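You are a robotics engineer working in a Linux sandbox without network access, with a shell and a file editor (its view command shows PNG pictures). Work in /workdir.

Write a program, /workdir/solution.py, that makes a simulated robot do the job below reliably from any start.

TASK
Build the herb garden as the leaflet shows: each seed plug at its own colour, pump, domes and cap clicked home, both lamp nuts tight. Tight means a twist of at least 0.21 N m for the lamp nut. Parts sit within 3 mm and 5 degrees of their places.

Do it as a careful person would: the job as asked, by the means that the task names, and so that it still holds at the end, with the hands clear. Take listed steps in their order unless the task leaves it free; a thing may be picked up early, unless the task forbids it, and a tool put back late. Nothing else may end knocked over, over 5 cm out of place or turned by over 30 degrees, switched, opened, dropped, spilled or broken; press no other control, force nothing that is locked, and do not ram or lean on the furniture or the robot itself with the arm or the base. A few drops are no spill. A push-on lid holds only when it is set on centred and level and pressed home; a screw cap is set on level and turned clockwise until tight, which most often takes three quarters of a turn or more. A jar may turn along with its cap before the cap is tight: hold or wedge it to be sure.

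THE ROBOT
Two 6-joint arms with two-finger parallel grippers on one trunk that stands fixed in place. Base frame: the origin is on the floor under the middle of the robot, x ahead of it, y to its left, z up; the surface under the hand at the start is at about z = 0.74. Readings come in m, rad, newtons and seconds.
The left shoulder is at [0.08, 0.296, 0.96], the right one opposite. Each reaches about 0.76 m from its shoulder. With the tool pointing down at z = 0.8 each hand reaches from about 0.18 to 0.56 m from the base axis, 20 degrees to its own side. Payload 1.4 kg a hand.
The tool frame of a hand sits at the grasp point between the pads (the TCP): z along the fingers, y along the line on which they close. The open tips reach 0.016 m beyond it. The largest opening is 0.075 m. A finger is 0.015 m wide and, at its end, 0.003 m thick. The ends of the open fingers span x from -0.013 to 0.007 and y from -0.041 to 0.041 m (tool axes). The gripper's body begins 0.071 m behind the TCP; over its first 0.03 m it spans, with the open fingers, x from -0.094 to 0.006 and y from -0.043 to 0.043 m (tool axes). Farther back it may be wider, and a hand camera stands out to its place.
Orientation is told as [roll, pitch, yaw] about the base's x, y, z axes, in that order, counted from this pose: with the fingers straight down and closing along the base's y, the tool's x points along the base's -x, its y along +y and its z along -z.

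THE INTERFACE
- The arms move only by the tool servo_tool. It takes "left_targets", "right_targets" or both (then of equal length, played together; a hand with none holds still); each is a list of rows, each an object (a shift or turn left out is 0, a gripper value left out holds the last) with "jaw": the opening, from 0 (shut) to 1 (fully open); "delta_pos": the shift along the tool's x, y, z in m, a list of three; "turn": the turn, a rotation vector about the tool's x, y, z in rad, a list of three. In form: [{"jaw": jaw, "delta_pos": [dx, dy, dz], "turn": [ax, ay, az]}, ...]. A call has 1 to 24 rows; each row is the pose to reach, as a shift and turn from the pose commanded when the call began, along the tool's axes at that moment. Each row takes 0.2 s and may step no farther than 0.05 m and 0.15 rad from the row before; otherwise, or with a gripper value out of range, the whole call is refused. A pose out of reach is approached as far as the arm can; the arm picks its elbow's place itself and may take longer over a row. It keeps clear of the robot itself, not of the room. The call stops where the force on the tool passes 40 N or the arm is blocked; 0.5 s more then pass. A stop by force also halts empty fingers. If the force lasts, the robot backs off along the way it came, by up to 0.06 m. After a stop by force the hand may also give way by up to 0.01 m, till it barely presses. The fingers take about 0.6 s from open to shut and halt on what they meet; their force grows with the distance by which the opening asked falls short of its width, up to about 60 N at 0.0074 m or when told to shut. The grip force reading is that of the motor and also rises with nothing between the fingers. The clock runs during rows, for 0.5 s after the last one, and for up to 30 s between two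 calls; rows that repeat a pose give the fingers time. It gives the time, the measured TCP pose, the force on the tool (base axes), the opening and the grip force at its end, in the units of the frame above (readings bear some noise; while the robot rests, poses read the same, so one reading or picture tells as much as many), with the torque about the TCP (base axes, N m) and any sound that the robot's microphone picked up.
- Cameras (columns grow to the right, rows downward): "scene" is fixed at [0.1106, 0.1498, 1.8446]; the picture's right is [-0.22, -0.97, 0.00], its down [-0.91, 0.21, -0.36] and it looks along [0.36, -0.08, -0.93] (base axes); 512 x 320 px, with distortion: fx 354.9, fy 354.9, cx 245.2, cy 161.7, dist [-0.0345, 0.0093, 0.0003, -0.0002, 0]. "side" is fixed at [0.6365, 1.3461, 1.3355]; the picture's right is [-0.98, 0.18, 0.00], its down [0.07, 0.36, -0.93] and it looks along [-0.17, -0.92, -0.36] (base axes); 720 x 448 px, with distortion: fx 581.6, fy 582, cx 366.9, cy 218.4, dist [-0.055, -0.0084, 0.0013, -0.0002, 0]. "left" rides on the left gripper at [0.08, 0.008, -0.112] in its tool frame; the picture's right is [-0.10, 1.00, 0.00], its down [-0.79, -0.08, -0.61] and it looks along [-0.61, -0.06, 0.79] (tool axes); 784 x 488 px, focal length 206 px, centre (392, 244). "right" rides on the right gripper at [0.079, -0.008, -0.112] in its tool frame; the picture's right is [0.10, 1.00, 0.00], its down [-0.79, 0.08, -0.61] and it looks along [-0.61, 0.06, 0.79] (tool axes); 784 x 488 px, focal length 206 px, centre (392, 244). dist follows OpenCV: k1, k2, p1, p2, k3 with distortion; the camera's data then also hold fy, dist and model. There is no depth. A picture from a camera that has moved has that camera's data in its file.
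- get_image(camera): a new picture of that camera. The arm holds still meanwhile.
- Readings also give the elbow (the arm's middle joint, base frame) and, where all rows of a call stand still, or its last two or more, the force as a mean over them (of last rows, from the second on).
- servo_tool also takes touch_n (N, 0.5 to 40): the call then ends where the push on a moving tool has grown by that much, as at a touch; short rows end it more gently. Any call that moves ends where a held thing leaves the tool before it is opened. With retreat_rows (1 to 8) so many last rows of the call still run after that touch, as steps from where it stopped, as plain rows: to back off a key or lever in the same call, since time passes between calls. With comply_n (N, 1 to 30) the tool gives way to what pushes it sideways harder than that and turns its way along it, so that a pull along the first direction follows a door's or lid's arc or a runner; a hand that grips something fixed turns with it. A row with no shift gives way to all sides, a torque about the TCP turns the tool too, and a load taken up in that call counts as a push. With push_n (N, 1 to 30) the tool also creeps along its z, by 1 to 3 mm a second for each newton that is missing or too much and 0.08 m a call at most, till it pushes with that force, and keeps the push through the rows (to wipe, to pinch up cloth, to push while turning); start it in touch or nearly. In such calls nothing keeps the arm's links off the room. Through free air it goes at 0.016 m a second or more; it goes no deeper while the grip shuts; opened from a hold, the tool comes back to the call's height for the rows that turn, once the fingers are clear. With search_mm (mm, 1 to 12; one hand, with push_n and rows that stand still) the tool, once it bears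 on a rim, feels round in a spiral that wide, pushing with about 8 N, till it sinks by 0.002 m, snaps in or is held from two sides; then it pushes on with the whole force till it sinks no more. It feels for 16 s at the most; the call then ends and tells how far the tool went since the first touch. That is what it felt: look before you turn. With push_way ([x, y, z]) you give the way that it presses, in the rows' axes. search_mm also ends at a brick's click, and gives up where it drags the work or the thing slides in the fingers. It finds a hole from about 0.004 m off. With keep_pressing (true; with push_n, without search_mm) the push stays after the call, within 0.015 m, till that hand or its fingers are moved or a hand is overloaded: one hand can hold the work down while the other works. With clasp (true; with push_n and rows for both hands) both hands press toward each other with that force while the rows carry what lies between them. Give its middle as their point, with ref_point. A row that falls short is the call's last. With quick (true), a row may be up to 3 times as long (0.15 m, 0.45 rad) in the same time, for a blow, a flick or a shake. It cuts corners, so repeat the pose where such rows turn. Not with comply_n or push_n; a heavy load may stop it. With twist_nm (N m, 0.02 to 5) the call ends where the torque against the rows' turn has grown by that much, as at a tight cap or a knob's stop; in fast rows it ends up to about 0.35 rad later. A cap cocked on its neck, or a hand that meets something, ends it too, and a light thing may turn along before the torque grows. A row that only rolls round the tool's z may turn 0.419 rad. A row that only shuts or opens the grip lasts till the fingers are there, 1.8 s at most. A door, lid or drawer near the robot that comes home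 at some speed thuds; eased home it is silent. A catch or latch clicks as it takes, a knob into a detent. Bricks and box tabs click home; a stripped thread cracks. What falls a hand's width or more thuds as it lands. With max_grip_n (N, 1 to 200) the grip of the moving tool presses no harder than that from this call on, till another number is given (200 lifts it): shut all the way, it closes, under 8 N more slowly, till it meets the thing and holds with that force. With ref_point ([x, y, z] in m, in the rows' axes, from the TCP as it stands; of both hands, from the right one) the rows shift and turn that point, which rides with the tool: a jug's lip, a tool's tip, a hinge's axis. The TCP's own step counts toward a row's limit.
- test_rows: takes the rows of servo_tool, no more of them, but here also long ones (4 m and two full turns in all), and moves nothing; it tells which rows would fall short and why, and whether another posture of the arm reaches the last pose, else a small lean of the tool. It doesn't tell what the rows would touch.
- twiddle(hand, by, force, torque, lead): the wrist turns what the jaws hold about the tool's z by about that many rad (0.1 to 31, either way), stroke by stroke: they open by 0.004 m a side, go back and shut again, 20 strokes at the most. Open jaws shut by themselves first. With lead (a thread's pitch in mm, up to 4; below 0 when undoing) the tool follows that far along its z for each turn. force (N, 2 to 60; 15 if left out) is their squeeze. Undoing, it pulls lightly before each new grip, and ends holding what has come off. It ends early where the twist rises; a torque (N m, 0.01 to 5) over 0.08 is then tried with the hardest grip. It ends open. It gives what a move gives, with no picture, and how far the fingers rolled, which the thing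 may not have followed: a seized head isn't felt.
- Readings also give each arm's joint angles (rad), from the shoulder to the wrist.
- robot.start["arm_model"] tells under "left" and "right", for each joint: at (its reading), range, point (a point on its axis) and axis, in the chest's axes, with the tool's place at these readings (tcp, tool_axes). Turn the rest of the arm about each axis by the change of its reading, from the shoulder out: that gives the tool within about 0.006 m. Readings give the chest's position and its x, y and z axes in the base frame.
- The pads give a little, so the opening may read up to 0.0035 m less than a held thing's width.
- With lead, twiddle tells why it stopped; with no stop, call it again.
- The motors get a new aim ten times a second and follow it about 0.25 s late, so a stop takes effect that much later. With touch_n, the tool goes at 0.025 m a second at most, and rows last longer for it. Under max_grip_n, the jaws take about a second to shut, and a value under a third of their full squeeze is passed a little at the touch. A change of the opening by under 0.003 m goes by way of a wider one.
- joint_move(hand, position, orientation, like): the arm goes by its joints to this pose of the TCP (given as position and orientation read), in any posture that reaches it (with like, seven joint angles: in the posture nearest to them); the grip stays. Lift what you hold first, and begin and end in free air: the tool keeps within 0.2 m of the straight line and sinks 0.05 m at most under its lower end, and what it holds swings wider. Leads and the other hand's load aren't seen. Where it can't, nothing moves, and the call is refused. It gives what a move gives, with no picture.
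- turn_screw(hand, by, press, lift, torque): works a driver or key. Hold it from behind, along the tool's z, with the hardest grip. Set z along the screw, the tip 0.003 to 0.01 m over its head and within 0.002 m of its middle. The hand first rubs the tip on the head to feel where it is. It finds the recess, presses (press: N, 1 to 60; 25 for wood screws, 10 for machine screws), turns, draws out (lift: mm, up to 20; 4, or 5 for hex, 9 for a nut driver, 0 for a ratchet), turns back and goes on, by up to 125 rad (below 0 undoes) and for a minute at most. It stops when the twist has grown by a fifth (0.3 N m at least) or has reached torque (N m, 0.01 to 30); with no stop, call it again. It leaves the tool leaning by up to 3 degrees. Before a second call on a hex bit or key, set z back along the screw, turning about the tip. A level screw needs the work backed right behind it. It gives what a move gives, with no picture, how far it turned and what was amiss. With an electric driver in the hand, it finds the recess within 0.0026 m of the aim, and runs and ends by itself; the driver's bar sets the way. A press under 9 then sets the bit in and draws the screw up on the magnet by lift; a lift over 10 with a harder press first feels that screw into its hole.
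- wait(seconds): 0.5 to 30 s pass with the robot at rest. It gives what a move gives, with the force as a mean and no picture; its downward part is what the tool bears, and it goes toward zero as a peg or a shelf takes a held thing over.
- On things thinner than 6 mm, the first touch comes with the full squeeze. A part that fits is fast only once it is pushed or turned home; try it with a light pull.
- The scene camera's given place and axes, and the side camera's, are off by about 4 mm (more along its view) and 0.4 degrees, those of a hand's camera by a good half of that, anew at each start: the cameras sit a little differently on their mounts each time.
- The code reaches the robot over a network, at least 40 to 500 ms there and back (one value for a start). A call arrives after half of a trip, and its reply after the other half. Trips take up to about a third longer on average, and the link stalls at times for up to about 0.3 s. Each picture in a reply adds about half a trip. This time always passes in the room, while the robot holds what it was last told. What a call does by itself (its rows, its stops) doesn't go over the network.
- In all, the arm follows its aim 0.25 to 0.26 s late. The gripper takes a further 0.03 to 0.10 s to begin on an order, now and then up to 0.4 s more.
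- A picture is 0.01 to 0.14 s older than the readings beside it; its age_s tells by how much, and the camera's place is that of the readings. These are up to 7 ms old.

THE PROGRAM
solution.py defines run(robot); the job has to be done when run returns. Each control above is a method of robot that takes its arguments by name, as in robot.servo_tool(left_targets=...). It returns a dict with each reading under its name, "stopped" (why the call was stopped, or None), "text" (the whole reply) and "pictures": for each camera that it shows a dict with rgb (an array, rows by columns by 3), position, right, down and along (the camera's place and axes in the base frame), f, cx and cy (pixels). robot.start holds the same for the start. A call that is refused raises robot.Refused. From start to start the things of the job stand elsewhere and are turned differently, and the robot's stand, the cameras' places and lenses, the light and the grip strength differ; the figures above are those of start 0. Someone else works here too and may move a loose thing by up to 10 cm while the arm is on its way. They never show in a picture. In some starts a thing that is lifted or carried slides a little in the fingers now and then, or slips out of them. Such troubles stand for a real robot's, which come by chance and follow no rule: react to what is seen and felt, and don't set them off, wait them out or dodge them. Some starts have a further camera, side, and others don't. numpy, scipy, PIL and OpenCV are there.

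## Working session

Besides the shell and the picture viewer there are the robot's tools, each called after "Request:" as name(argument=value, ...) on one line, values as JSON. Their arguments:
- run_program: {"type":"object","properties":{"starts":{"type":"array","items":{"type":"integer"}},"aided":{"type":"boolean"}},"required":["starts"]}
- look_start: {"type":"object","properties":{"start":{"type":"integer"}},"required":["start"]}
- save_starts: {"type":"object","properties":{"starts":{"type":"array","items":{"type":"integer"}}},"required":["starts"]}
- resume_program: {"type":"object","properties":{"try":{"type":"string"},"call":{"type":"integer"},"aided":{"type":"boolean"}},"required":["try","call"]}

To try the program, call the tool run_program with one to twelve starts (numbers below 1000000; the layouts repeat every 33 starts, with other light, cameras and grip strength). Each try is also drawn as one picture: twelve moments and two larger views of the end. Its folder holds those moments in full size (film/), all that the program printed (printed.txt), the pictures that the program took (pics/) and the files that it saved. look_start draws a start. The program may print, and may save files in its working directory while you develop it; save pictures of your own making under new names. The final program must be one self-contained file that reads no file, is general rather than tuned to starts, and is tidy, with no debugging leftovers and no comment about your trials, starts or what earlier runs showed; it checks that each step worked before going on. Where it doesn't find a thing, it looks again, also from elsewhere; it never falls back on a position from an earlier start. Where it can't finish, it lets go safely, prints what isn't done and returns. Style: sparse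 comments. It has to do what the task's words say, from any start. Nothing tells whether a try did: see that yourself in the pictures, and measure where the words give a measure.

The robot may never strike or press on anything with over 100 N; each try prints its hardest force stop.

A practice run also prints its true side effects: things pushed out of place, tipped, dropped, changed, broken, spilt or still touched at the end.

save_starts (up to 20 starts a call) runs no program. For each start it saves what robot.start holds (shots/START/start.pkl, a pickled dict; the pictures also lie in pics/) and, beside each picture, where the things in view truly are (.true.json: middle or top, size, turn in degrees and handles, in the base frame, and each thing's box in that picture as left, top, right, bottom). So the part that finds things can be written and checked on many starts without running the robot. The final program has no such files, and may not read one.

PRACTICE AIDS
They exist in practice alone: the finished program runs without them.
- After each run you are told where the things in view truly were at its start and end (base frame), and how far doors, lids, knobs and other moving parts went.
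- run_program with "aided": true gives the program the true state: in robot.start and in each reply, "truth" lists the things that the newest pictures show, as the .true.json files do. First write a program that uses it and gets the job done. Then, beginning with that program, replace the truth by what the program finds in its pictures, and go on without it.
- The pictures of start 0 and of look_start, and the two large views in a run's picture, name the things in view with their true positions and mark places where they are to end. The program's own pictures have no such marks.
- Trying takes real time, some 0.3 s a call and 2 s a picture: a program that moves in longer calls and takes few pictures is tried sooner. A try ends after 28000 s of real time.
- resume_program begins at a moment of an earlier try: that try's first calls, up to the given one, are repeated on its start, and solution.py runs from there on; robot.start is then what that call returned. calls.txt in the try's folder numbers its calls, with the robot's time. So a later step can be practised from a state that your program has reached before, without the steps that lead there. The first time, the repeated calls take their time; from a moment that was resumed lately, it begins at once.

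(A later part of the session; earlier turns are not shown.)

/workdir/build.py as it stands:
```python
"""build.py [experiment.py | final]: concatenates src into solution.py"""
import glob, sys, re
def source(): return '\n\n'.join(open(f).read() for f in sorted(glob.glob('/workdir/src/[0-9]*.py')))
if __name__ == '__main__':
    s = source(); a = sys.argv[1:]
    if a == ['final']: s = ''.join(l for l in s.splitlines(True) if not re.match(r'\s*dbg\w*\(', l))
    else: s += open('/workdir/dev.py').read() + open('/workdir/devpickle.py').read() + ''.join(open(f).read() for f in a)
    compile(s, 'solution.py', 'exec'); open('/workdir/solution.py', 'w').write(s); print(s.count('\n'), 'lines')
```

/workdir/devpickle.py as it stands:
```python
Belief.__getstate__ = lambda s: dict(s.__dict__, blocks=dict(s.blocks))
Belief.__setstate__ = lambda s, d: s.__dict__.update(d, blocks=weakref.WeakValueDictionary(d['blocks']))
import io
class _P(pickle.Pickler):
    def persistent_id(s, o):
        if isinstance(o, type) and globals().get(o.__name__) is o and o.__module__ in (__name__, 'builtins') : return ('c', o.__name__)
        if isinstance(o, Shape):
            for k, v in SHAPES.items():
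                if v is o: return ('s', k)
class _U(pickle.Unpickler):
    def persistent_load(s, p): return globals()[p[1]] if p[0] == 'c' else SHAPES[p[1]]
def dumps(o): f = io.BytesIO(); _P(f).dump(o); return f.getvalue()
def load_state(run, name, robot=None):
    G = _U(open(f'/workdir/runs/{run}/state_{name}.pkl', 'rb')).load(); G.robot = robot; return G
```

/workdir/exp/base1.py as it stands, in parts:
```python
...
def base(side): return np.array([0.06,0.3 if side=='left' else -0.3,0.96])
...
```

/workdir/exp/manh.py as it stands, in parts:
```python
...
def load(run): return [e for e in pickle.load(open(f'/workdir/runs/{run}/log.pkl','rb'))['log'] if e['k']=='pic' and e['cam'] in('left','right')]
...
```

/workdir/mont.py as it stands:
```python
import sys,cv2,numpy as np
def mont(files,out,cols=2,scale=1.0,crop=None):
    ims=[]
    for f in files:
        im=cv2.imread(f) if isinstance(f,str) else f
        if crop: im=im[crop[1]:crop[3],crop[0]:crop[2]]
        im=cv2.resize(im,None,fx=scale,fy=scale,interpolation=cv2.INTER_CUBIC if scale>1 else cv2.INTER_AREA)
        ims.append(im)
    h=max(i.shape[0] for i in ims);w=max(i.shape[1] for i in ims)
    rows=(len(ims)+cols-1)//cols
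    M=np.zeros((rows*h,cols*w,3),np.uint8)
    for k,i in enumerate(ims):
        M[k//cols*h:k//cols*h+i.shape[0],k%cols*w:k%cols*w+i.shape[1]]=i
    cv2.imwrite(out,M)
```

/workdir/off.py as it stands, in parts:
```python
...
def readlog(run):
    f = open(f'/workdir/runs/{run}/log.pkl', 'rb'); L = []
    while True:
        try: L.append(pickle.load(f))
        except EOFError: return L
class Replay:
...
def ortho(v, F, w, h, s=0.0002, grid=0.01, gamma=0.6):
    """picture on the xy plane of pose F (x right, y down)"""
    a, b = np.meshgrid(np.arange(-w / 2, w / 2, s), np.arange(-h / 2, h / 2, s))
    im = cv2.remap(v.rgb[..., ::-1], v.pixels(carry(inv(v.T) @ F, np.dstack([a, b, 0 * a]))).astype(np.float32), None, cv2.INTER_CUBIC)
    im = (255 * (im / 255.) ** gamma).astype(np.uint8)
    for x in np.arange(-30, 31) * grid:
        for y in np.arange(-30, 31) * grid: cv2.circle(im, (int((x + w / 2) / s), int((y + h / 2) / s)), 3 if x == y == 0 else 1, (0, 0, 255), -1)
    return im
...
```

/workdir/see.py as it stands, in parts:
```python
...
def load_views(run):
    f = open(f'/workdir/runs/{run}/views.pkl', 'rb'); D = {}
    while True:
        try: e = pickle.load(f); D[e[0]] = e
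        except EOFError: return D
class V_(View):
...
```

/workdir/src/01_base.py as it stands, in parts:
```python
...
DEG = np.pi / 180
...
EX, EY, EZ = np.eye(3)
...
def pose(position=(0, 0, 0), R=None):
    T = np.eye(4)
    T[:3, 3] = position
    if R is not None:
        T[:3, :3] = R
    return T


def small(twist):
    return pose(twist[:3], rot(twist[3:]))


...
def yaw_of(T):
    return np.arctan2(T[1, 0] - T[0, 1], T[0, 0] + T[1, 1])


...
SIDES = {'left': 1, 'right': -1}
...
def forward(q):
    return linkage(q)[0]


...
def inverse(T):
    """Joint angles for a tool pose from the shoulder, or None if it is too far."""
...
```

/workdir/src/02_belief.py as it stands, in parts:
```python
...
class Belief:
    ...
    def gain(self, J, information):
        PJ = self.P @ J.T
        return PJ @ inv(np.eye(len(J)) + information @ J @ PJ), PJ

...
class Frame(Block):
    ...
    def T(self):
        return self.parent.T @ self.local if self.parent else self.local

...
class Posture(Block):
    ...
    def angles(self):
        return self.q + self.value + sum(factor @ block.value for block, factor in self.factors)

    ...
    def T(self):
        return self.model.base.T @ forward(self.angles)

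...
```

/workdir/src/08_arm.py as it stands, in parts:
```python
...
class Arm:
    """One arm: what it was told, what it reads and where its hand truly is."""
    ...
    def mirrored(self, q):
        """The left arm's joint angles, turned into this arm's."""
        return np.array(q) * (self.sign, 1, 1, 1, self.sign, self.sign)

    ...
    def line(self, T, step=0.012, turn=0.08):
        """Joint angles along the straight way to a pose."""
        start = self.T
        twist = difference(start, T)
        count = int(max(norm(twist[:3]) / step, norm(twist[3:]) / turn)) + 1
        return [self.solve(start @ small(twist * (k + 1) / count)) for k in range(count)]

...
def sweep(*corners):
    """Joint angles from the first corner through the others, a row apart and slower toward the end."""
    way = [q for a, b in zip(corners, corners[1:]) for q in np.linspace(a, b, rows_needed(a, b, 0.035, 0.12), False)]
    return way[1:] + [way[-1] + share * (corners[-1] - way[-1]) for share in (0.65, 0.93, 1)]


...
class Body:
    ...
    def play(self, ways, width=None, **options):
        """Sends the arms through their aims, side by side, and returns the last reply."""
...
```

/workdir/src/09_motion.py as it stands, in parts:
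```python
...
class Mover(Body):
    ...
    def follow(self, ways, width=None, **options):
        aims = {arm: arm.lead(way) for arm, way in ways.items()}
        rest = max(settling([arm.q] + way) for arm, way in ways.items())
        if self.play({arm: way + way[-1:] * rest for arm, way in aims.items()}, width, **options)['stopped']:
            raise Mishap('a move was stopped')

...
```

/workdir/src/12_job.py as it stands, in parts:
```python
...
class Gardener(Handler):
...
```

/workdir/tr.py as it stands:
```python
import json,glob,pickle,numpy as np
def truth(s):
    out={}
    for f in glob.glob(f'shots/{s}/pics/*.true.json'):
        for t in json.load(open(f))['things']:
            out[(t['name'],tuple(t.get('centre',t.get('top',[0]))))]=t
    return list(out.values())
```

View /workdir/v/a.png

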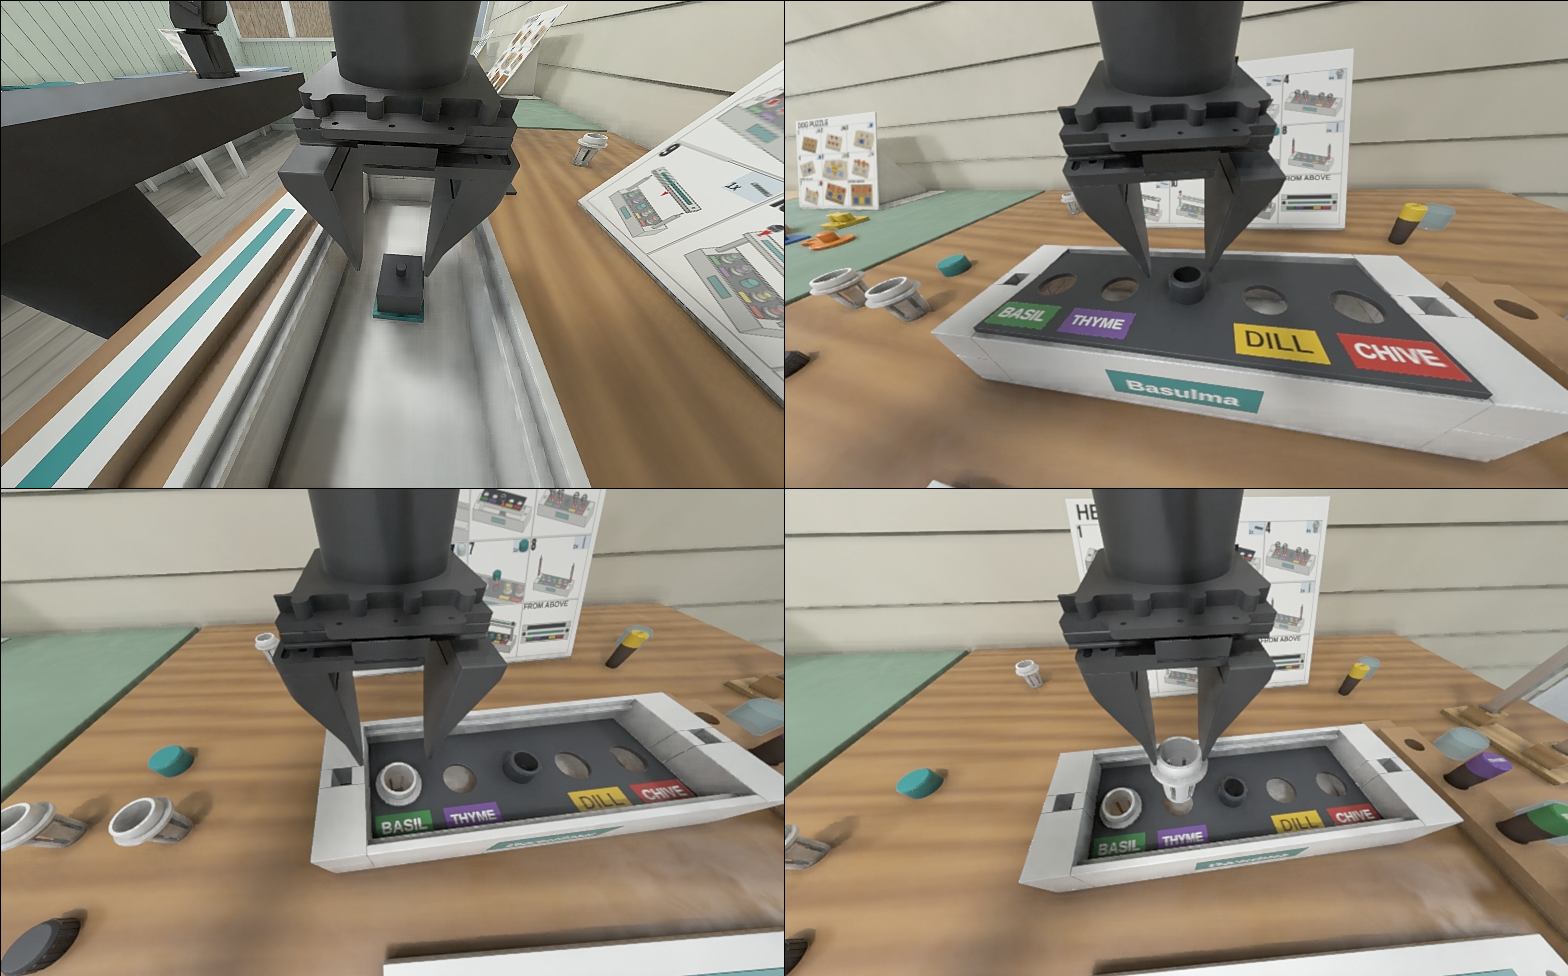

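```bash
cd /workdir && cat > jt.py <<'E'
"""jt.py RUN SIDE FROM TO: per call, change of q and aim - q in mrad"""
from off import *
def joints(run,side):
    L=readlog(run);a=Arm.__new__(Arm);a.side,a.sign=side,SIDES[side];aim=q=a.angles(L[0][2]);out=[]
    for n,(name,kw,r) in enumerate(L):
        if name in('get_image','start'): continue
        rows=kw.get(side+'_targets');q0,q=q,a.angles(r)
        aims=[aim]+[inverse(forward(aim)@small(np.r_[w['delta_pos'],w['turn']])) for w in rows or []]
        aim=q if r['stopped'] else aims[-1]
        if 'aims' in r: aim=r['aims'][side]
        out.append((n,q0,q,np.array(aims),r))
    return out
if __name__=='__main__':
    np.set_printoptions(formatter={'float':lambda x:'%5.0f'%x})
    for n,q0,q,aims,r in joints(sys.argv[1],sys.argv[2]):
        if int(sys.argv[3])<=n<=int(sys.argv[4]): print(n,len(aims)-1,'dq',(q-q0)*1e3,'lag',(aims[-1]-q)*1e3,'F',np.array(r[sys.argv[2]+'_contact_force']))
E
python jt.py 019_start4 right 101 120; python jt.py 019_start4 left 124 157
```

```text
101 17 dq [ -311   217  -541   393   185  1386] lag [    1    20    -6    -4     5    10] F [   -4    -3    -0]
103 7 dq [   11    92   124  -201   -12    -1] lag [    6    21     4    -9   -11     0] F [   -0    -0     1]
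105 5 dq [   -2    -0     0    -9    11     7] lag [   -1    -1    -0   -17     9    12] F [   -2    -2    -0]
107 5 dq [    0     0    -0     4    -6     0] lag [    0    -0     0   -20   -11    -0] F [   -2    -0    -0]
109 5 dq [   -2    -0     0    -2     9     8] lag [    2     0    -0   -17     7     8] F [   -1    -0     0]
111 5 dq [   -0     0    -0   -10    -9    -7] lag [   -1    -0     0    -7    -9   -10] F [    1    -0    -0]
113 5 dq [    2    -0     2     8     2     6] lag [   -1     0    -2    11    13    10] F [   -1     0     0]
115 5 dq [    0     0    -2    -3     4    -2] lag [    1    -0     2   -14    10     1] F [    2     1     0]
117 5 dq [   -0    14     2    -5     1     2] lag [   -0    24    -2     6    -3    -2] F [   -2    -2     1]
118 6 dq [   -9    -3    39   -42    21     5] lag [   -1   115    71    -2    19     1] F [    3     2    21]
119 3 dq [    4    -2     5    -2    -7    -0] lag [   -3     1    -6     2     5    -0] F [   -3    -2     1]
120 5 dq [    0   -49   -39    99     0     1] lag [   -0   -28   -19    18    -2     1] F [    2     0    -3]
125 4 dq [   -0    72    37  -108    -0     2] lag [   -3    22     1    -7    -2    -2] F [    0     1     3]
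126 5 dq [    2    -4    -0    -4     1    -2] lag [   -0     1    -0   -17    -0     2] F [    1     0    -0]
127 2 dq [    1     0    -0    -1    -1    -0] lag [   -1    -0     0     2     3    -0] F [    2     0    -0]
128 4 dq [    2   -61   -21   104     1    -2] lag [   -1   -27   -23    10     1     1] F [    0    -0    -4]
130 20 dq [ -562   450 -1079   650   611  2072] lag [   -8    16   -14     6    19    13] F [   -2     4    -1]
132 3 dq [   -2     4    56   -42     4     8] lag [   -8    -2     7   -30    13     9] F [    6    -7     3]
133 5 dq [   -0    -2    -5    -2    -2    -1] lag [   -0     0     1   -17     3    -3] F [   -0     0    -1]
135 5 dq [   -1     0     2   -21     0    -2] lag [    1    -0    -2   -13    14   -15] F [    2    -2     0]
137 5 dq [    1     0     5     0    -2    -2] lag [   -2    -0    -5   -14    18   -13] F [    1    -1    -0]
139 5 dq [    0     0     7    -4     2     0] lag [    1    -0    -6   -15    15   -13] F [    2    -3     0]
141 5 dq [   -0    -0     2     0    -2    -2] lag [   -0     0    -1   -20    19     2] F [   -1     1     0]
143 5 dq [    0     2    -4     1     0    -1] lag [   -0    -2     4   -22    19     2] F [    3    -4     1]
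145 5 dq [   -0    -0     2    -3     4     3] lag [    0     1    -2   -16    16    12] F [    2    -2    -0]
147 5 dq [    0     0    -2     2     0     0] lag [   -0    -0     2   -20    17     0] F [    4    -5     0]
149 5 dq [   -1    -0     9    -7    -2    -2] lag [    1    29    -9     8     0     2] F [   -6     7     0]
150 2 dq [   -0    -4   -11    15    -2    -0] lag [    1   -19   -24    23     1    -0] F [   -1     2    -4]
151 5 dq [    1     4   -15    21    -2    -0] lag [   -2     1     6   -13     3    -0] F [    3    -3     0]
153 5 dq [    0     0     5   -22     0     0] lag [    1    -0    -5   -12    20     1] F [    2    -2     0]
155 5 dq [   -0     0     3    -2     2    -0] lag [   -0     0    -3   -12    19     1] F [    2    -2    -0]
157 5 dq [    0    -0     9    -9     2    -0] lag [    0     0    -9    -7    18     1] F [    1    -0    -1]
```

```bash
cd /workdir && cat > exp/e5.py <<'E'

def main(robot):
    G = Gardener(robot); rng = np.random.default_rng(0); out = []
    for q0 in ([-0.3, 0.55, 1.3, 1.12, 0.0, 0.3], [0.2, 0.6, 1.0, 1.0, 0.1, -0.9]):
        G.follow({a: sweep(a.q, a.mirrored(q0)) for a in G.arms})
        for k in range(42):
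            v = k % 6; ways = {}; rec = []
            for a in G.arms:
                step = np.r_[0, 0, 0, rng.normal(0, 0.005, 3)]; way = np.sign(step)
                aim = a.q + step + way * a.FRICTION
                back = lambda d: a.q + step - way * (a.FRICTION + d)
                ways[a] = [[back(.016)] * 2 + [aim - 0.01 * way, aim, aim], [back(.016)] * 2 + [aim, aim], [back(.03)] * 2 + [aim, aim], [back(.03), aim, aim],
                           [back(.03), back(.03), aim - 0.025 * way, aim, aim], [back(.05), aim, aim]][v]
                rec.append((a, way, aim, a.q))
            G.play(ways)
            out += [(v, a.sign, q0[0], way, aim - a.q, a.q - q) for a, way, aim, q in rec]
    pickle.dump(out, open('out.pkl', 'wb'))
E
python build.py exp/e5.py
```

```text
1993 lines
```

Request:
run_program(starts=[4,3])

```text
start 4: the program ran to its end; ended at 124 s after 88 calls; force stops 0; side effects: none; picture: runs/020_start4/film.png
truly, at the start (base frame, m): garden tank middle [0.55, -0.076, 0.775], turned -97.0 degrees; pod deck middle [0.453, 0.197, 0.751], turned -177.0 degrees; pod basket middle [0.297, 0.434, 0.764], turned 41.0 degrees; basil seed plug middle [0.402, -0.341, 0.776], turned -89.0 degrees; pod basket middle [0.432, 0.299, 0.764], turned 73.0 degrees; thyme seed plug middle [0.462, -0.34, 0.776], turned -89.0 degrees; pod basket middle [0.435, 0.41, 0.764], turned 28.0 degrees; dill seed plug middle [0.671, -0.337, 0.77], turned 117.0 degrees; pod basket middle [0.751, 0.292, 0.764], turned -14.0 degrees; chive seed plug middle [0.342, -0.342, 0.776], turned -89.0 degrees; lamp bar middle [0.305, -0.095, 0.748], turned -90.0 degrees; lamp post middle [0.491, -0.514, 0.835], turned -84.0 degrees; lamp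 post middle [0.575, -0.504, 0.835], turned -84.0 degrees; water pump middle [0.403, 0.016, 0.758], turned -96.0 degrees; pod dome middle [0.339, -0.557, 0.758], turned 165.0 degrees; pod dome middle [0.409, -0.408, 0.758], turned -90.0 degrees
truly, at the end (base frame, m): garden tank middle [0.55, -0.076, 0.775], turned -97.0 degrees; pod deck middle [0.453, 0.197, 0.751], turned -177.0 degrees; pod basket middle [0.297, 0.434, 0.764], turned 41.0 degrees; basil seed plug middle [0.402, -0.341, 0.776], turned -89.0 degrees; pod basket middle [0.432, 0.299, 0.764], turned 73.0 degrees; thyme seed plug middle [0.462, -0.34, 0.776], turned -89.0 degrees; pod basket middle [0.435, 0.41, 0.764], turned 28.0 degrees; dill seed plug middle [0.671, -0.337, 0.77], turned 117.0 degrees; pod basket middle [0.751, 0.292, 0.764], turned -14.0 degrees; chive seed plug middle [0.342, -0.342, 0.776], turned -89.0 degrees; lamp bar middle [0.305, -0.095, 0.748], turned -90.0 degrees; lamp post middle [0.491, -0.514, 0.835], turned -84.0 degrees; lamp post middle [0.575, -0.504, 0.835], turned -84.0 degrees; water pump middle [0.403, 0.016, 0.758], turned -96.0 degrees; pod dome middle [0.339, -0.557, 0.758], turned 165.0 degrees; pod dome middle [0.409, -0.408, 0.758], turned -90.0 degrees

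start 3: the program ran to its end; ended at 124 s after 88 calls; force stops 0; side effects: none; picture: runs/020_start3/film.png
truly, at the start (base frame, m): garden tank middle [0.576, 0.036, 0.775], turned -100.0 degrees; pod deck middle [0.499, 0.31, 0.751], turned -6.0 degrees; pod basket middle [0.721, 0.387, 0.764], turned 2.0 degrees; basil seed plug middle [0.359, -0.122, 0.77], turned 130.0 degrees; pod basket middle [0.381, 0.46, 0.764], turned 33.0 degrees; thyme seed plug middle [0.414, -0.136, 0.77], turned 68.0 degrees; pod basket middle [0.412, 0.529, 0.764], turned 11.0 degrees; dill seed plug middle [0.647, -0.217, 0.751], turned -104.0 degrees; pod basket middle [0.559, 0.473, 0.764], turned -166.0 degrees; chive seed plug middle [0.36, -0.225, 0.776], turned -90.0 degrees; lamp bar middle [0.295, 0.016, 0.748], turned -90.0 degrees; lamp post middle [0.458, -0.396, 0.835], turned -107.0 degrees; lamp post middle [0.538, -0.421, 0.835], turned -107.0 degrees; water pump middle [0.404, 0.189, 0.758], turned 23.0 degrees; pod dome middle [0.327, -0.336, 0.758], turned -11.0 degrees; pod dome middle [0.421, -0.303, 0.758], turned -83.0 degrees
truly, at the end (base frame, m): garden tank middle [0.576, 0.036, 0.775], turned -100.0 degrees; pod deck middle [0.499, 0.31, 0.751], turned -6.0 degrees; pod basket middle [0.721, 0.387, 0.764], turned 2.0 degrees; basil seed plug middle [0.359, -0.122, 0.77], turned 130.0 degrees; pod basket middle [0.381, 0.46, 0.764], turned 33.0 degrees; thyme seed plug middle [0.414, -0.136, 0.77], turned 68.0 degrees; pod basket middle [0.412, 0.529, 0.764], turned 11.0 degrees; dill seed plug middle [0.647, -0.217, 0.751], turned -104.0 degrees; pod basket middle [0.559, 0.473, 0.764], turned -166.0 degrees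; chive seed plug middle [0.36, -0.225, 0.776], turned -90.0 degrees; lamp bar middle [0.295, 0.016, 0.748], turned -90.0 degrees; lamp post middle [0.458, -0.396, 0.835], turned -107.0 degrees; lamp post middle [0.538, -0.421, 0.835], turned -107.0 degrees; water pump middle [0.404, 0.189, 0.758], turned 23.0 degrees; pod dome middle [0.327, -0.336, 0.758], turned -11.0 degrees; pod dome middle [0.421, -0.303, 0.758], turned -83.0 degrees
```

```bash
cd /workdir && cat > exp/a5.py <<'E'
import pickle,sys,numpy as np
np.set_printoptions(formatter={'float':lambda x:'%5.1f'%x},linewidth=170)
for run in sys.argv[1:]:
    o=pickle.load(open(f'runs/{run}/out.pkl','rb'))
    for v in sorted({e[0] for e in o}):
        E=[e for e in o if e[0]==v];W=np.array([e[3] for e in E]);lag=np.array([e[4] for e in E])*1e3;dq=np.array([e[5] for e in E])*1e3
        print(run,v,*[np.array([f(lag[W[:,j]==s,j]) for s in (1,-1) for f in (np.mean,np.std)]) for j in (3,4,5)],np.sqrt((dq[:,:3]**2).mean(0)))
E
python exp/a5.py 020_start4 020_start3
```

```text
020_start4 0 [ 12.4   5.6 -15.3   3.9] [ 13.9   3.3 -12.1   2.6] [ 11.9   2.6 -12.2   1.9] [  1.4   0.9   1.7]
020_start4 1 [ 13.2   5.0 -12.4   4.1] [ 13.6   2.9 -13.0   3.5] [ 12.6   3.3 -13.0   1.8] [  1.4   0.5   1.4]
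020_start4 2 [ 15.2   4.0 -16.6   5.6] [ 14.5   2.9 -13.7   2.7] [ 13.4   2.8 -12.8   1.8] [  1.9   0.4   1.5]
020_start4 3 [ 13.4   4.2 -15.1   4.3] [ 14.8   3.1 -13.1   2.5] [ 13.6   2.2 -12.5   1.9] [  1.7   0.6   1.2]
020_start4 4 [ 12.4   4.2 -16.0   4.7] [ 14.1   2.4 -12.1   2.8] [ 13.6   2.4 -12.3   1.3] [  1.3   0.8   1.6]
020_start4 5 [ 13.8   6.0 -17.5   5.0] [ 14.1   2.9 -13.1   2.6] [ 13.3   2.3 -13.4   2.1] [  1.7   0.7   2.2]
020_start3 0 [ 11.4   5.1 -11.8   3.8] [ 11.8   2.0 -14.0   2.6] [ 13.1   2.5 -13.8   1.5] [  1.9   0.9   2.3]
020_start3 1 [ 10.0   5.5 -16.3   6.0] [ 12.7   2.5 -16.0   2.6] [ 12.9   3.7 -14.8   3.0] [  1.8   0.9   2.4]
020_start3 2 [ 11.0   5.1 -16.3   3.8] [ 15.4   2.2 -15.1   2.5] [ 14.8   4.1 -14.3   2.8] [  2.3   0.7   0.8]
020_start3 3 [ 12.4   5.4 -18.0   6.1] [ 13.4   2.6 -14.8   3.0] [ 15.4   1.7 -13.5   3.5] [  2.4   0.6   2.2]
020_start3 4 [  8.7   6.8 -15.6   5.1] [ 13.9   1.6 -14.3   2.4] [ 14.2   3.0 -15.0   3.1] [  2.0   0.9   2.3]
020_start3 5 [ 11.6   7.9 -18.0   4.2] [ 14.7   2.5 -13.7   2.8] [ 13.8   3.5 -15.4   3.7] [  1.8   0.9   1.6]
```

```bash
cd /workdir && cat > exp/a5.py <<'E'
import pickle,sys,numpy as np
np.set_printoptions(formatter={'float':lambda x:'%5.1f'%x},linewidth=170)
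res={}
for run in sys.argv[1:]:
    o=pickle.load(open(f'runs/{run}/out.pkl','rb'))
    for key in sorted({e[1:3] for e in o}):
        E=[e for e in o if e[1:3]==key];W=np.array([e[3] for e in E]);lag=np.array([e[4] for e in E])*1e3;V=np.array([e[0] for e in E])
        print(run,key,*[np.array([f(lag[W[:,j]==s,j]) for s in (1,-1) for f in (np.mean,np.std)]) for j in (3,4,5)],np.array([e[5] for e in E]).sum(0)*1e3)
        for j in (3,4,5):
            for s in (1,-1):
                m=W[:,j]==s
                for v,l in zip(V[m],s*(lag[m,j]-lag[m,j].mean())): res.setdefault((v,j),[]).append(l)
for v in range(6): print(v,*[np.array([np.mean(res[v,j]),np.std(res[v,j])]) for j in (3,4,5)])
E
python exp/a5.py 020_start4 020_start3
```

```text
020_start4 (-1, -0.3) [ 11.7   4.3 -14.7   3.8] [ 12.3   2.0 -12.3   2.2] [ 12.5   2.5 -12.6   1.6] [ -3.6   0.1  -2.2  24.8 -62.4  48.0]
020_start4 (-1, 0.2) [ 16.1   4.6 -18.7   4.4] [ 11.1   1.4 -14.5   2.3] [ 10.8   2.4 -12.8   1.5] [ -0.9   0.9  15.6  26.2 -14.0  21.8]
020_start4 (1, -0.3) [ 10.0   4.0 -12.0   2.7] [ 15.0   2.1 -13.0   2.5] [ 15.2   1.9 -13.4   2.2] [  1.9   1.1  -4.0  33.1  18.8 -45.0]
020_start4 (1, 0.2) [ 15.1   4.4 -16.5   5.8] [ 16.5   2.3 -10.3   2.7] [ 13.4   1.9 -12.1   1.8] [  2.8   3.1  -0.4  39.8 -64.9 -52.8]
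020_start3 (-1, -0.3) [  9.1   5.8 -15.2   5.0] [ 15.5   2.1 -15.5   1.8] [ 14.9   2.7 -14.5   3.1] [  0.7  -0.8  -3.4  79.9 -29.0  10.0]
020_start3 (-1, 0.2) [ 13.4   5.9 -15.7   6.0] [ 14.7   2.3 -16.6   1.9] [ 15.5   2.2 -11.6   2.4] [  4.4  -1.0  36.8  19.2  -7.0 -91.2]
020_start3 (1, -0.3) [  7.2   5.4 -15.8   5.1] [ 12.6   2.0 -13.1   2.5] [ 11.7   2.9 -16.1   2.3] [ -3.2   1.2 -14.2 172.9  72.6  82.2]
020_start3 (1, 0.2) [ 12.8   5.3 -18.1   5.0] [ 13.2   2.6 -11.7   1.8] [ 13.2   3.7 -15.9   2.5] [ -6.9   0.7   3.6 123.9  37.4  39.8]
0 [ -1.2   4.1] [ -0.6   1.8] [ -0.9   2.0]
1 [ -1.0   5.2] [ -0.1   2.5] [ -0.2   2.3]
2 [  0.9   4.6] [  0.7   2.1] [  0.3   2.4]
3 [  0.7   5.0] [ -0.1   2.4] [  0.0   2.6]
4 [ -0.8   4.9] [ -0.1   1.9] [  0.3   2.3]
5 [  1.4   5.1] [  0.3   2.1] [  0.4   2.5]
```

```bash
cd /workdir && python - <<'E'
from jt import *
img=np.full((800,1400,3),255,np.uint8);cols=[(0,0,255),(0,160,0),(255,0,0),(0,0,0),(255,0,255),(0,200,255)]
for r,run in enumerate(('020_start4','020_start3')):
  for s,side in enumerate(SIDES):
    J=[e for e in joints(run,side)]
    for p,part in enumerate((J[1:43],J[44:])):
      q4=np.array([e[2][3] for e in part]);m=q4.mean()
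      for k,(n,q0,q,aims,_) in enumerate(part):
        lag=(aims[-1]-q)[3]*1e3
        cv2.circle(img,(int(350*(2*s+p)+175+(q[3]-m)*1e3*1.7),int(400*r+200-lag*6)),4,cols[k%6],-1)
for k in range(4): cv2.line(img,(350*k,0),(350*k,800),(0,0,0))
for y in (200,600): cv2.line(img,(0,y),(1400,y),(0,0,0))
cv2.imwrite('v/a.png',img)
E
```

```text
(no output)
```

View /workdir/v/a.png

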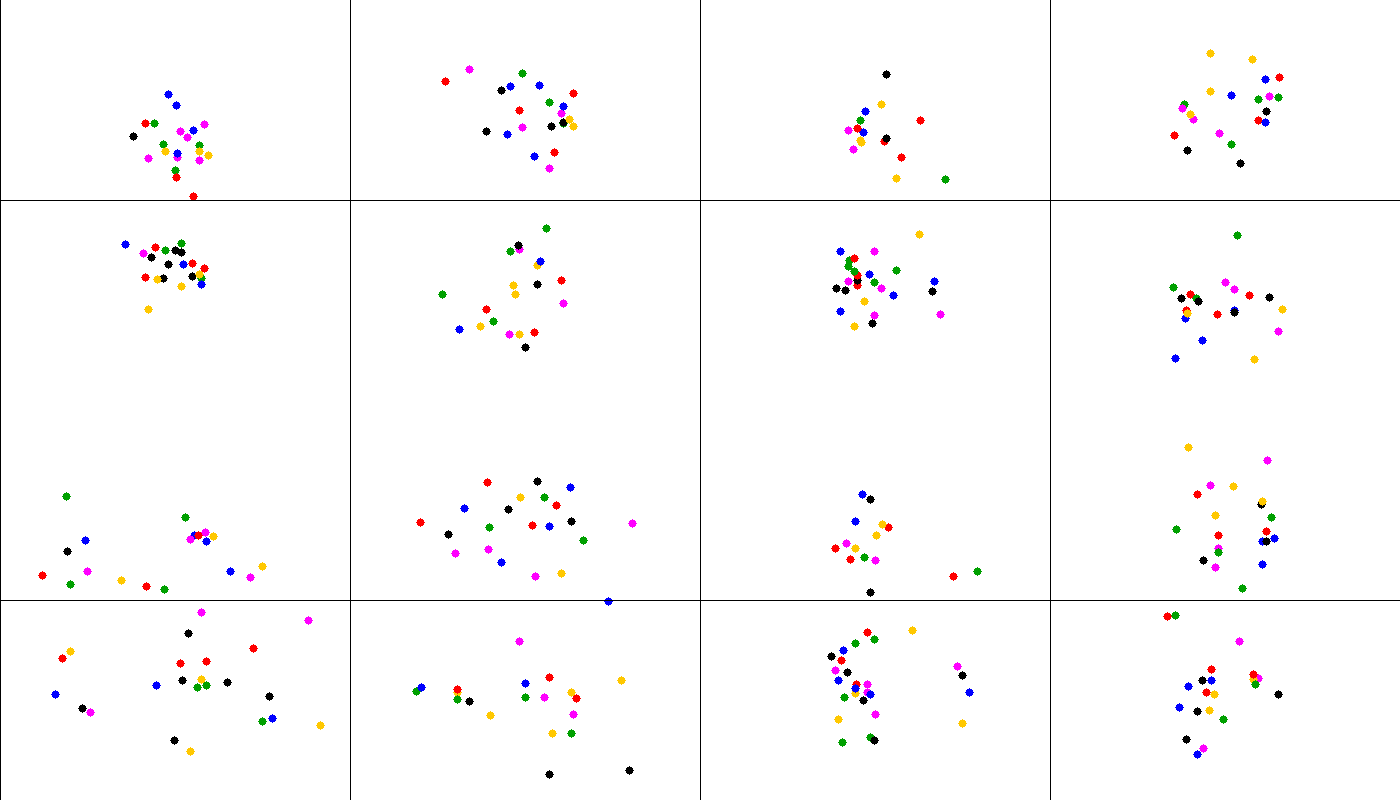

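```bash
cd /workdir && cat exp/dims2.py | head -50; python see.py 019_start4 174:basket:50 183:basket:50 205:basket:50 104:pump:60 121:pump:50 116:pump:60
```

```text
import sys;sys.path.insert(0,'/workdir')
from off import *
from tr import truth
import json
Belief.SLOTS=125
def tank(L=368,W=120,H=70,l=294,w=108,fl=4,s=17,px=165.5,lw=4,l0=58,l1=64,sl=48,sw=40,sh=10,il=42,iw=34,gap=12,al=100,a0=20,a1=50):
    return Shape(Solid(WHITE, box(L,W,0,H), [box(l,w,fl,H), *[box(s,s,40,H,x) for x in (-px,px)]]),*[Solid(WHITE, box(l,lw,l0,l1,y=y*(w-lw)/2)) for y in (-1,1)],
      Solid(TEAL, box(sl,sw,fl,sh), [box(il,iw,fl,sh), box(gap,sw,fl,sh)]),Solid(TEAL, box(al,0.2,a0,a1,y=-W/2-.1)))
def deck(L=292,W=106,t=4,d=31,x1=58,x2=118,no=29,ni=20,nh=22,ll=50,lw=22,ly=-38):
    X=(-x2,-x1,x1,x2);b=Round(0,nh,ni)
    return Shape(Solid(DARK, box(L,W,0,t), [Round(0,t,d,x=x) for x in X]+[b]),Solid(DARK, Round(t,nh,no), [b]),*[Solid(c, box(ll,lw,t,t+.2,x,ly)) for (c,_),x in zip(HERBS.values(),X)])
def basket(d0=26,d1=29,f0=33,f1=36,fd=41,h=47,co=32,ci=27):
    b=Round(f0,h,ci);return Shape(Solid(WHITE, Round(0,f0,d0,d1)), Solid(WHITE, Round(f0,f1,fd), [b]),Solid(WHITE, Round(f1,h,co), [b]))
def dome(d=40,h1=29,h=35,d2=33): return Shape(Solid(GLASS, Round(0,h1,d)), Solid(GLASS, Round(h1,h,d,d2)))
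def cap(d=36,h1=14,h=16,d2=33): return Shape(Solid(TEAL, Round(0,h1,d)), Solid(TEAL, Round(h1,h,d,d2)))
def nut(d=30,h1=10,h=12,d2=26): return Shape(Solid(DARK, Round(0,h1,d)), Solid(DARK, Round(h1,h,d,d2)))
def pump(L=40,W=32,h1=26,h=35,d=8): return Shape(Solid(DARK, box(L,W,0,h1)), Solid(DARK, Round(h1,h,d)))
def bar(L=368,W=48,h=15,d=10,px=165.5,l=278,w=15): return Shape(Solid(WHITE, box(L,W,0,h), [Round(0,h,d,x=x) for x in (-px,px)]),Solid(TEAL, box(l,w,h,h+.2)))
def post(w=16,h1=150,h=174,d=7): return Shape(Solid(MIRROR, box(w,w,0,h1)), Solid(MIRROR, Round(h1,h,d)))
def rack(L=248,W=50,h=22,d=23,p=60,L2=320,W2=50,t=6): return Shape(Solid(WOOD, box(L,W,t,h), [Round(t,h,d,x=x*p) for x in (-1.5,-.5,.5,1.5)]),Solid(WOOD, box(L2,W2,0,t)))
def holder(L=149,W=50,t=8,w=32,h=26,p=42,i=18): return Shape(Solid(WOOD, box(L,W,0,t)),*[Solid(WOOD, box(w,w,t,h,x), [box(i,i,t,h,x)]) for x in (-p,p)])
def plug(d0=20,d1=23,h1=40,h=59,d=24,*,c): return Shape(Solid(SOIL, Round(0,h1,d0,d1)), Solid(c, Round(h1,h,d)))
FN={f.__name__:f for f in (tank,deck,basket,dome,cap,nut,pump,bar,post,rack,holder,plug)}
import os
B,V=old_views(['008_start10'])
for a in B.arms: calibrate_mount([v for v in V if v.arm is a and v.width>0.07])
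calibrate(B.belief,V)
things=[]
def add(k,x,y,z,yaw): f=Frame(B.belief,pose((x,y,z),rz(yaw*DEG)),doubt((5,5,0),(0,0,3)));f.kind=k;things.append(f);return f
for t in sorted(truth(10),key=lambda t:-t['size'][0]):
    w=t['name'].split();k=w[0] if w[-1]=='plug' else w[-1];f=add(k,*t['centre'][:2],t['foot_top_z'][0],t['yaw']);f.forget(doubt((.3,.3,0),(0,0,.5) if k!='post' else 1))
add('cap',0.4245,0.051,TABLE,0);add('nut',0.4345,-0.015,TABLE,0);add('nut',0.4195,-0.130,TABLE,0);add('rack',0.513,-0.232,TABLE,2);add('holder',0.4725,-0.4185,TABLE,-7)
T0=[f.T for f in things]
BL={k:[Block(B.belief,2.) for _ in range(0,len(f.__defaults__),6)] for k,f in FN.items()}
def par(k): d=np.array(FN[k].__defaults__,float);return d+np.concatenate([b.value for b in BL[k]])[:len(d)]+0.013*np.sin(np.arange(len(d))+1)
def make(kind,x): return plug(*x,c=HERBS[kind][0]) if kind in HERBS else FN[kind](*x)
key=lambda k:'plug' if k in HERBS else k
bel=B.belief;P0=bel.P.copy();total=np.zeros(bel.size);sh=bel.shift
def shift(s): global total;total=total+s;sh(s)
bel.shift=shift
for v in [V[i] for i in (20,21,34,0)]:
    for f in things[:3]: observe(v,f.T,f.jacobian(),SHAPES[f.kind],[],0.35)
bel.P=P0
for sig in (2.5,2.5,2,2,1.5,1.5,1.2,1,1,0.8,0.7,0.7,0.6,0.6):
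    S={k:make(k,par(key(k))) for k in {f.kind for f in things}};D={k:[make(k,par(key(k))+e*1e-3) for e in np.eye(len(par(key(k))))] for k in S}
    H=np.zeros((bel.size,)*2);b=np.zeros(bel.size);sup=[]
    for v in V:
        Jv=v.jacobian()
        for f in things:
            T=f.T;o=Outline(v,T,S[f.kind],v.robot()+[Posed(g.T,S[g.kind]) for g in things if g is not f])
```

View /workdir/v/a.png

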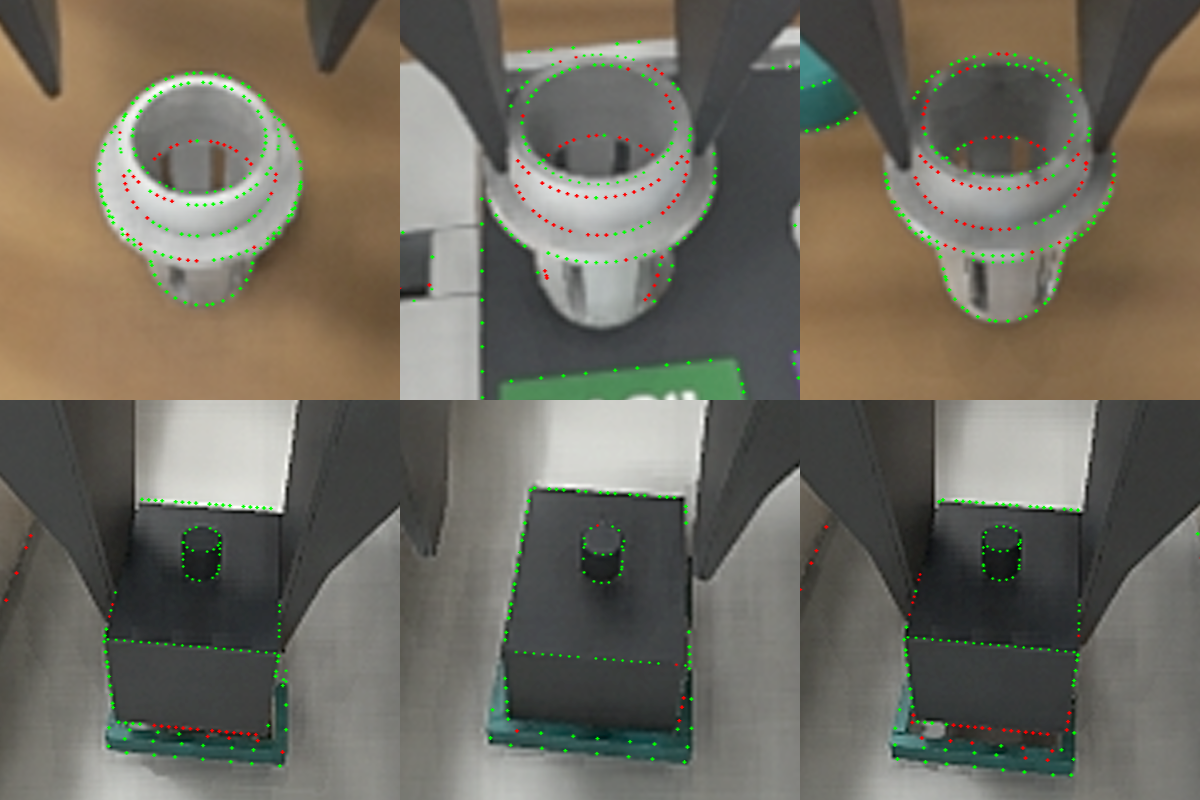

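```bash
cd /workdir && python - <<'E'
from see import *
from tr import truth
print({t['name']:t['size'] for t in truth(10)})
D=load_views('019_start4');R=Replay('019_start4');ims=[]
for n in (121,102):
    v=V_(R,D[n]);T=[t for k,t,_ in v.things if k=='tank'][0]
    ims.append(ortho(v,T@pose((-0.147,0,0.05),np.c_[EY,-EZ,-EX]),0.14,0.06,0.0002))
for n in (93,92):
    v=V_(R,D[n]);T=[t for k,t,_ in v.things if k=='tank'][0];s=1 if n==92 else -1
    ims.append(ortho(v,T@pose((s*0.147,0,0.05),np.c_[EY,-EZ,-EX]),0.14,0.06,0.0002,gamma=1.5))
    ims.append(ortho(v,T@pose((-s*0.147,0,0.0694),np.c_[EY,EX,-EZ]),0.14,0.06,0.0002,gamma=1.5))
mont(ims,'v/a.png',2)
E
```

```text
{'garden tank': [0.368, 0.12, 0.07], 'pod deck': [0.292, 0.106, 0.023], 'pod basket': [0.042, 0.04, 0.049], 'basil seed plug': [0.024, 0.024, 0.06], 'thyme seed plug': [0.024, 0.024, 0.06], 'dill seed plug': [0.024, 0.024, 0.06], 'chive seed plug': [0.024, 0.024, 0.06], 'lamp bar': [0.368, 0.048, 0.016], 'lamp post': [0.016, 0.016, 0.175], 'water pump': [0.04, 0.032, 0.036], 'pod dome': [0.04, 0.04, 0.037]}
```

View /workdir/v/a.png

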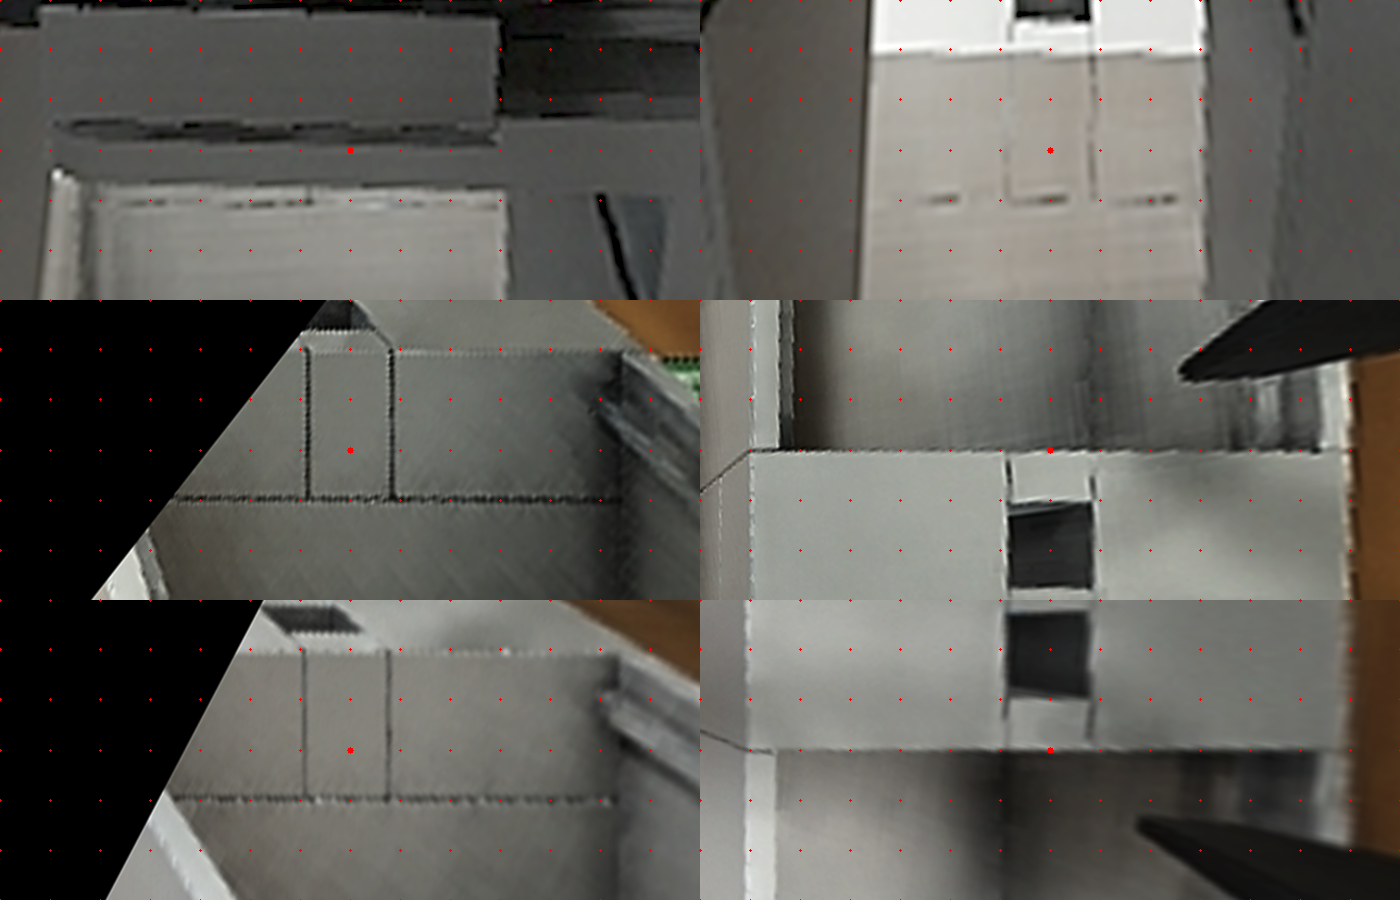

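```bash
cd /workdir && cat > tk.py <<'E'
"""tk.py RUN [kind]: believed pose whenever it changed"""
from see import *
D=load_views(sys.argv[1]);k=(sys.argv+['tank'])[2];last=None
for n,e in D.items():
    T=[t for kk,t,_ in e[6] if kk==k]
    if T and (last is None or norm((T[0]-last)[:3,3])>0.0015 or abs(yaw_of(T[0])-yaw_of(last))>0.01): last=T[0];print(n,(last[:3,3]*1000).round(1),'%.1f'%(yaw_of(last)/DEG),end=' | ')
E
python tk.py 019_start4; echo; python tk.py 019_start4 bar; python - <<'E'
from off import *
for s in ('survey','cleared','drawn','pump1','deck2','basket3'):
  G=load_state('019_start4',s)
  for a in G.arms: m=a.model;print(s,a.side[0],(m.base.T[:3,3]*1000).round(1),(m.offset.value/DEG).round(2),(m.sag.value*1000).round(1),(m.gain.value*1000).round(1),(a.camera.local[:3,3]*1000).round(1))
E
```

```text
26 [537. -76. 740.] -96.7 | 92 [440.3 -49.8 740. ] -87.1 | 
26 [291.  -95.6 740.1] 90.1 | survey l [ 70.  302.2 953.3] [ 0.04  0.44 -0.15  5.87 -0.51  2.67] [ 3.8  0.6  0.   5.3 -0.2  0. ] [ 0.7 -0.9 -0.3 -2.  -4.3  0.7] [  78.5    8.8 -114.7]
survey r [  55.6 -301.3  959.5] [ 0.4   0.39  0.43  1.74 -1.42 -0.94] [ 0.3  0.8 -0.2  4.3  0.2  0. ] [ 0.5  0.9  1.4 -3.  -6.6  0.4] [  78.4   -7.8 -112.7]
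cleared l [ 71.4 302.  956.2] [ 0.01 -0.19  0.63  5.33 -0.45  2.73] [5.6 1.2 0.6 4.1 0.  0. ] [ 2.7 -0.1  0.4 -4.1 -5.7  1.5] [  78.4    8.8 -114.7]
cleared r [  54.9 -301.2  960.1] [ 0.37  0.42  0.15  1.65 -1.39 -0.88] [-0.7  0.7  0.2  4.9 -0.2  0. ] [ 1.3  0.7  0.1  0.  -4.4  0.2] [  78.4   -7.7 -112.7]
drawn l [ 70.6 302.  955.9] [ 0.03 -0.02  0.48  5.44 -0.47  2.7 ] [5.5 1.1 0.4 4.5 0.  0. ] [ 2.1 -0.7 -0.6 -5.8 -5.4  1.5] [  78.4    8.8 -114.8]
drawn r [  54.8 -301.2  959.6] [ 0.37  0.43  0.25  1.72 -1.4  -0.87] [-0.6  0.7 -0.3  4.9 -0.2  0. ] [ 1.6 -0.2  0.1 -0.3 -4.4  0.3] [  78.4   -7.7 -112.7]
pump1 l [ 70.8 302.  955.9] [ 0.02 -0.02  0.5   5.42 -0.47  2.7 ] [5.5 1.1 0.4 4.6 0.  0. ] [ 2.1 -0.2 -0.5 -5.7 -5.5  1.5] [  78.4    8.8 -114.8]
pump1 r [  55.2 -300.8  959.5] [ 0.35  0.34  0.29  1.76 -1.4  -0.84] [-0.4  0.7 -0.4  5.  -0.6  0. ] [ 1.2  0.4  0.5 -0.6 -2.1  0.9] [  78.4   -7.8 -112.7]
deck2 l [ 70.7 302.2 956.4] [ 0.07  0.02  0.55  5.38 -0.54  2.68] [ 4.   1.   0.1  5.7 -0.2  0. ] [ 1.9  0.1 -0.7 -4.8 -4.2  0.4] [  78.5    8.5 -114.7]
deck2 r [  55.1 -301.3  960.2] [ 0.36  0.46  0.3   1.68 -1.38 -0.84] [-0.6  0.6 -0.4  5.2 -0.5  0. ] [ 1.   0.2  0.3 -0.  -2.6  0.8] [  78.4   -7.7 -112.7]
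basket3 l [ 70.7 302.3 956.8] [ 0.05  0.11  0.61  5.36 -0.52  2.68] [ 4.2  0.8 -0.2  5.9 -0.2  0. ] [ 1.7  1.3 -0.  -3.4 -4.6  0.4] [  78.5    8.5 -114.7]
basket3 r [  55.1 -301.3  960.3] [ 0.36  0.46  0.31  1.66 -1.38 -0.84] [-0.6  0.6 -0.4  5.2 -0.5  0. ] [ 1.1  0.2  0.4  0.1 -2.8  0.8] [  78.4   -7.8 -112.7]
```

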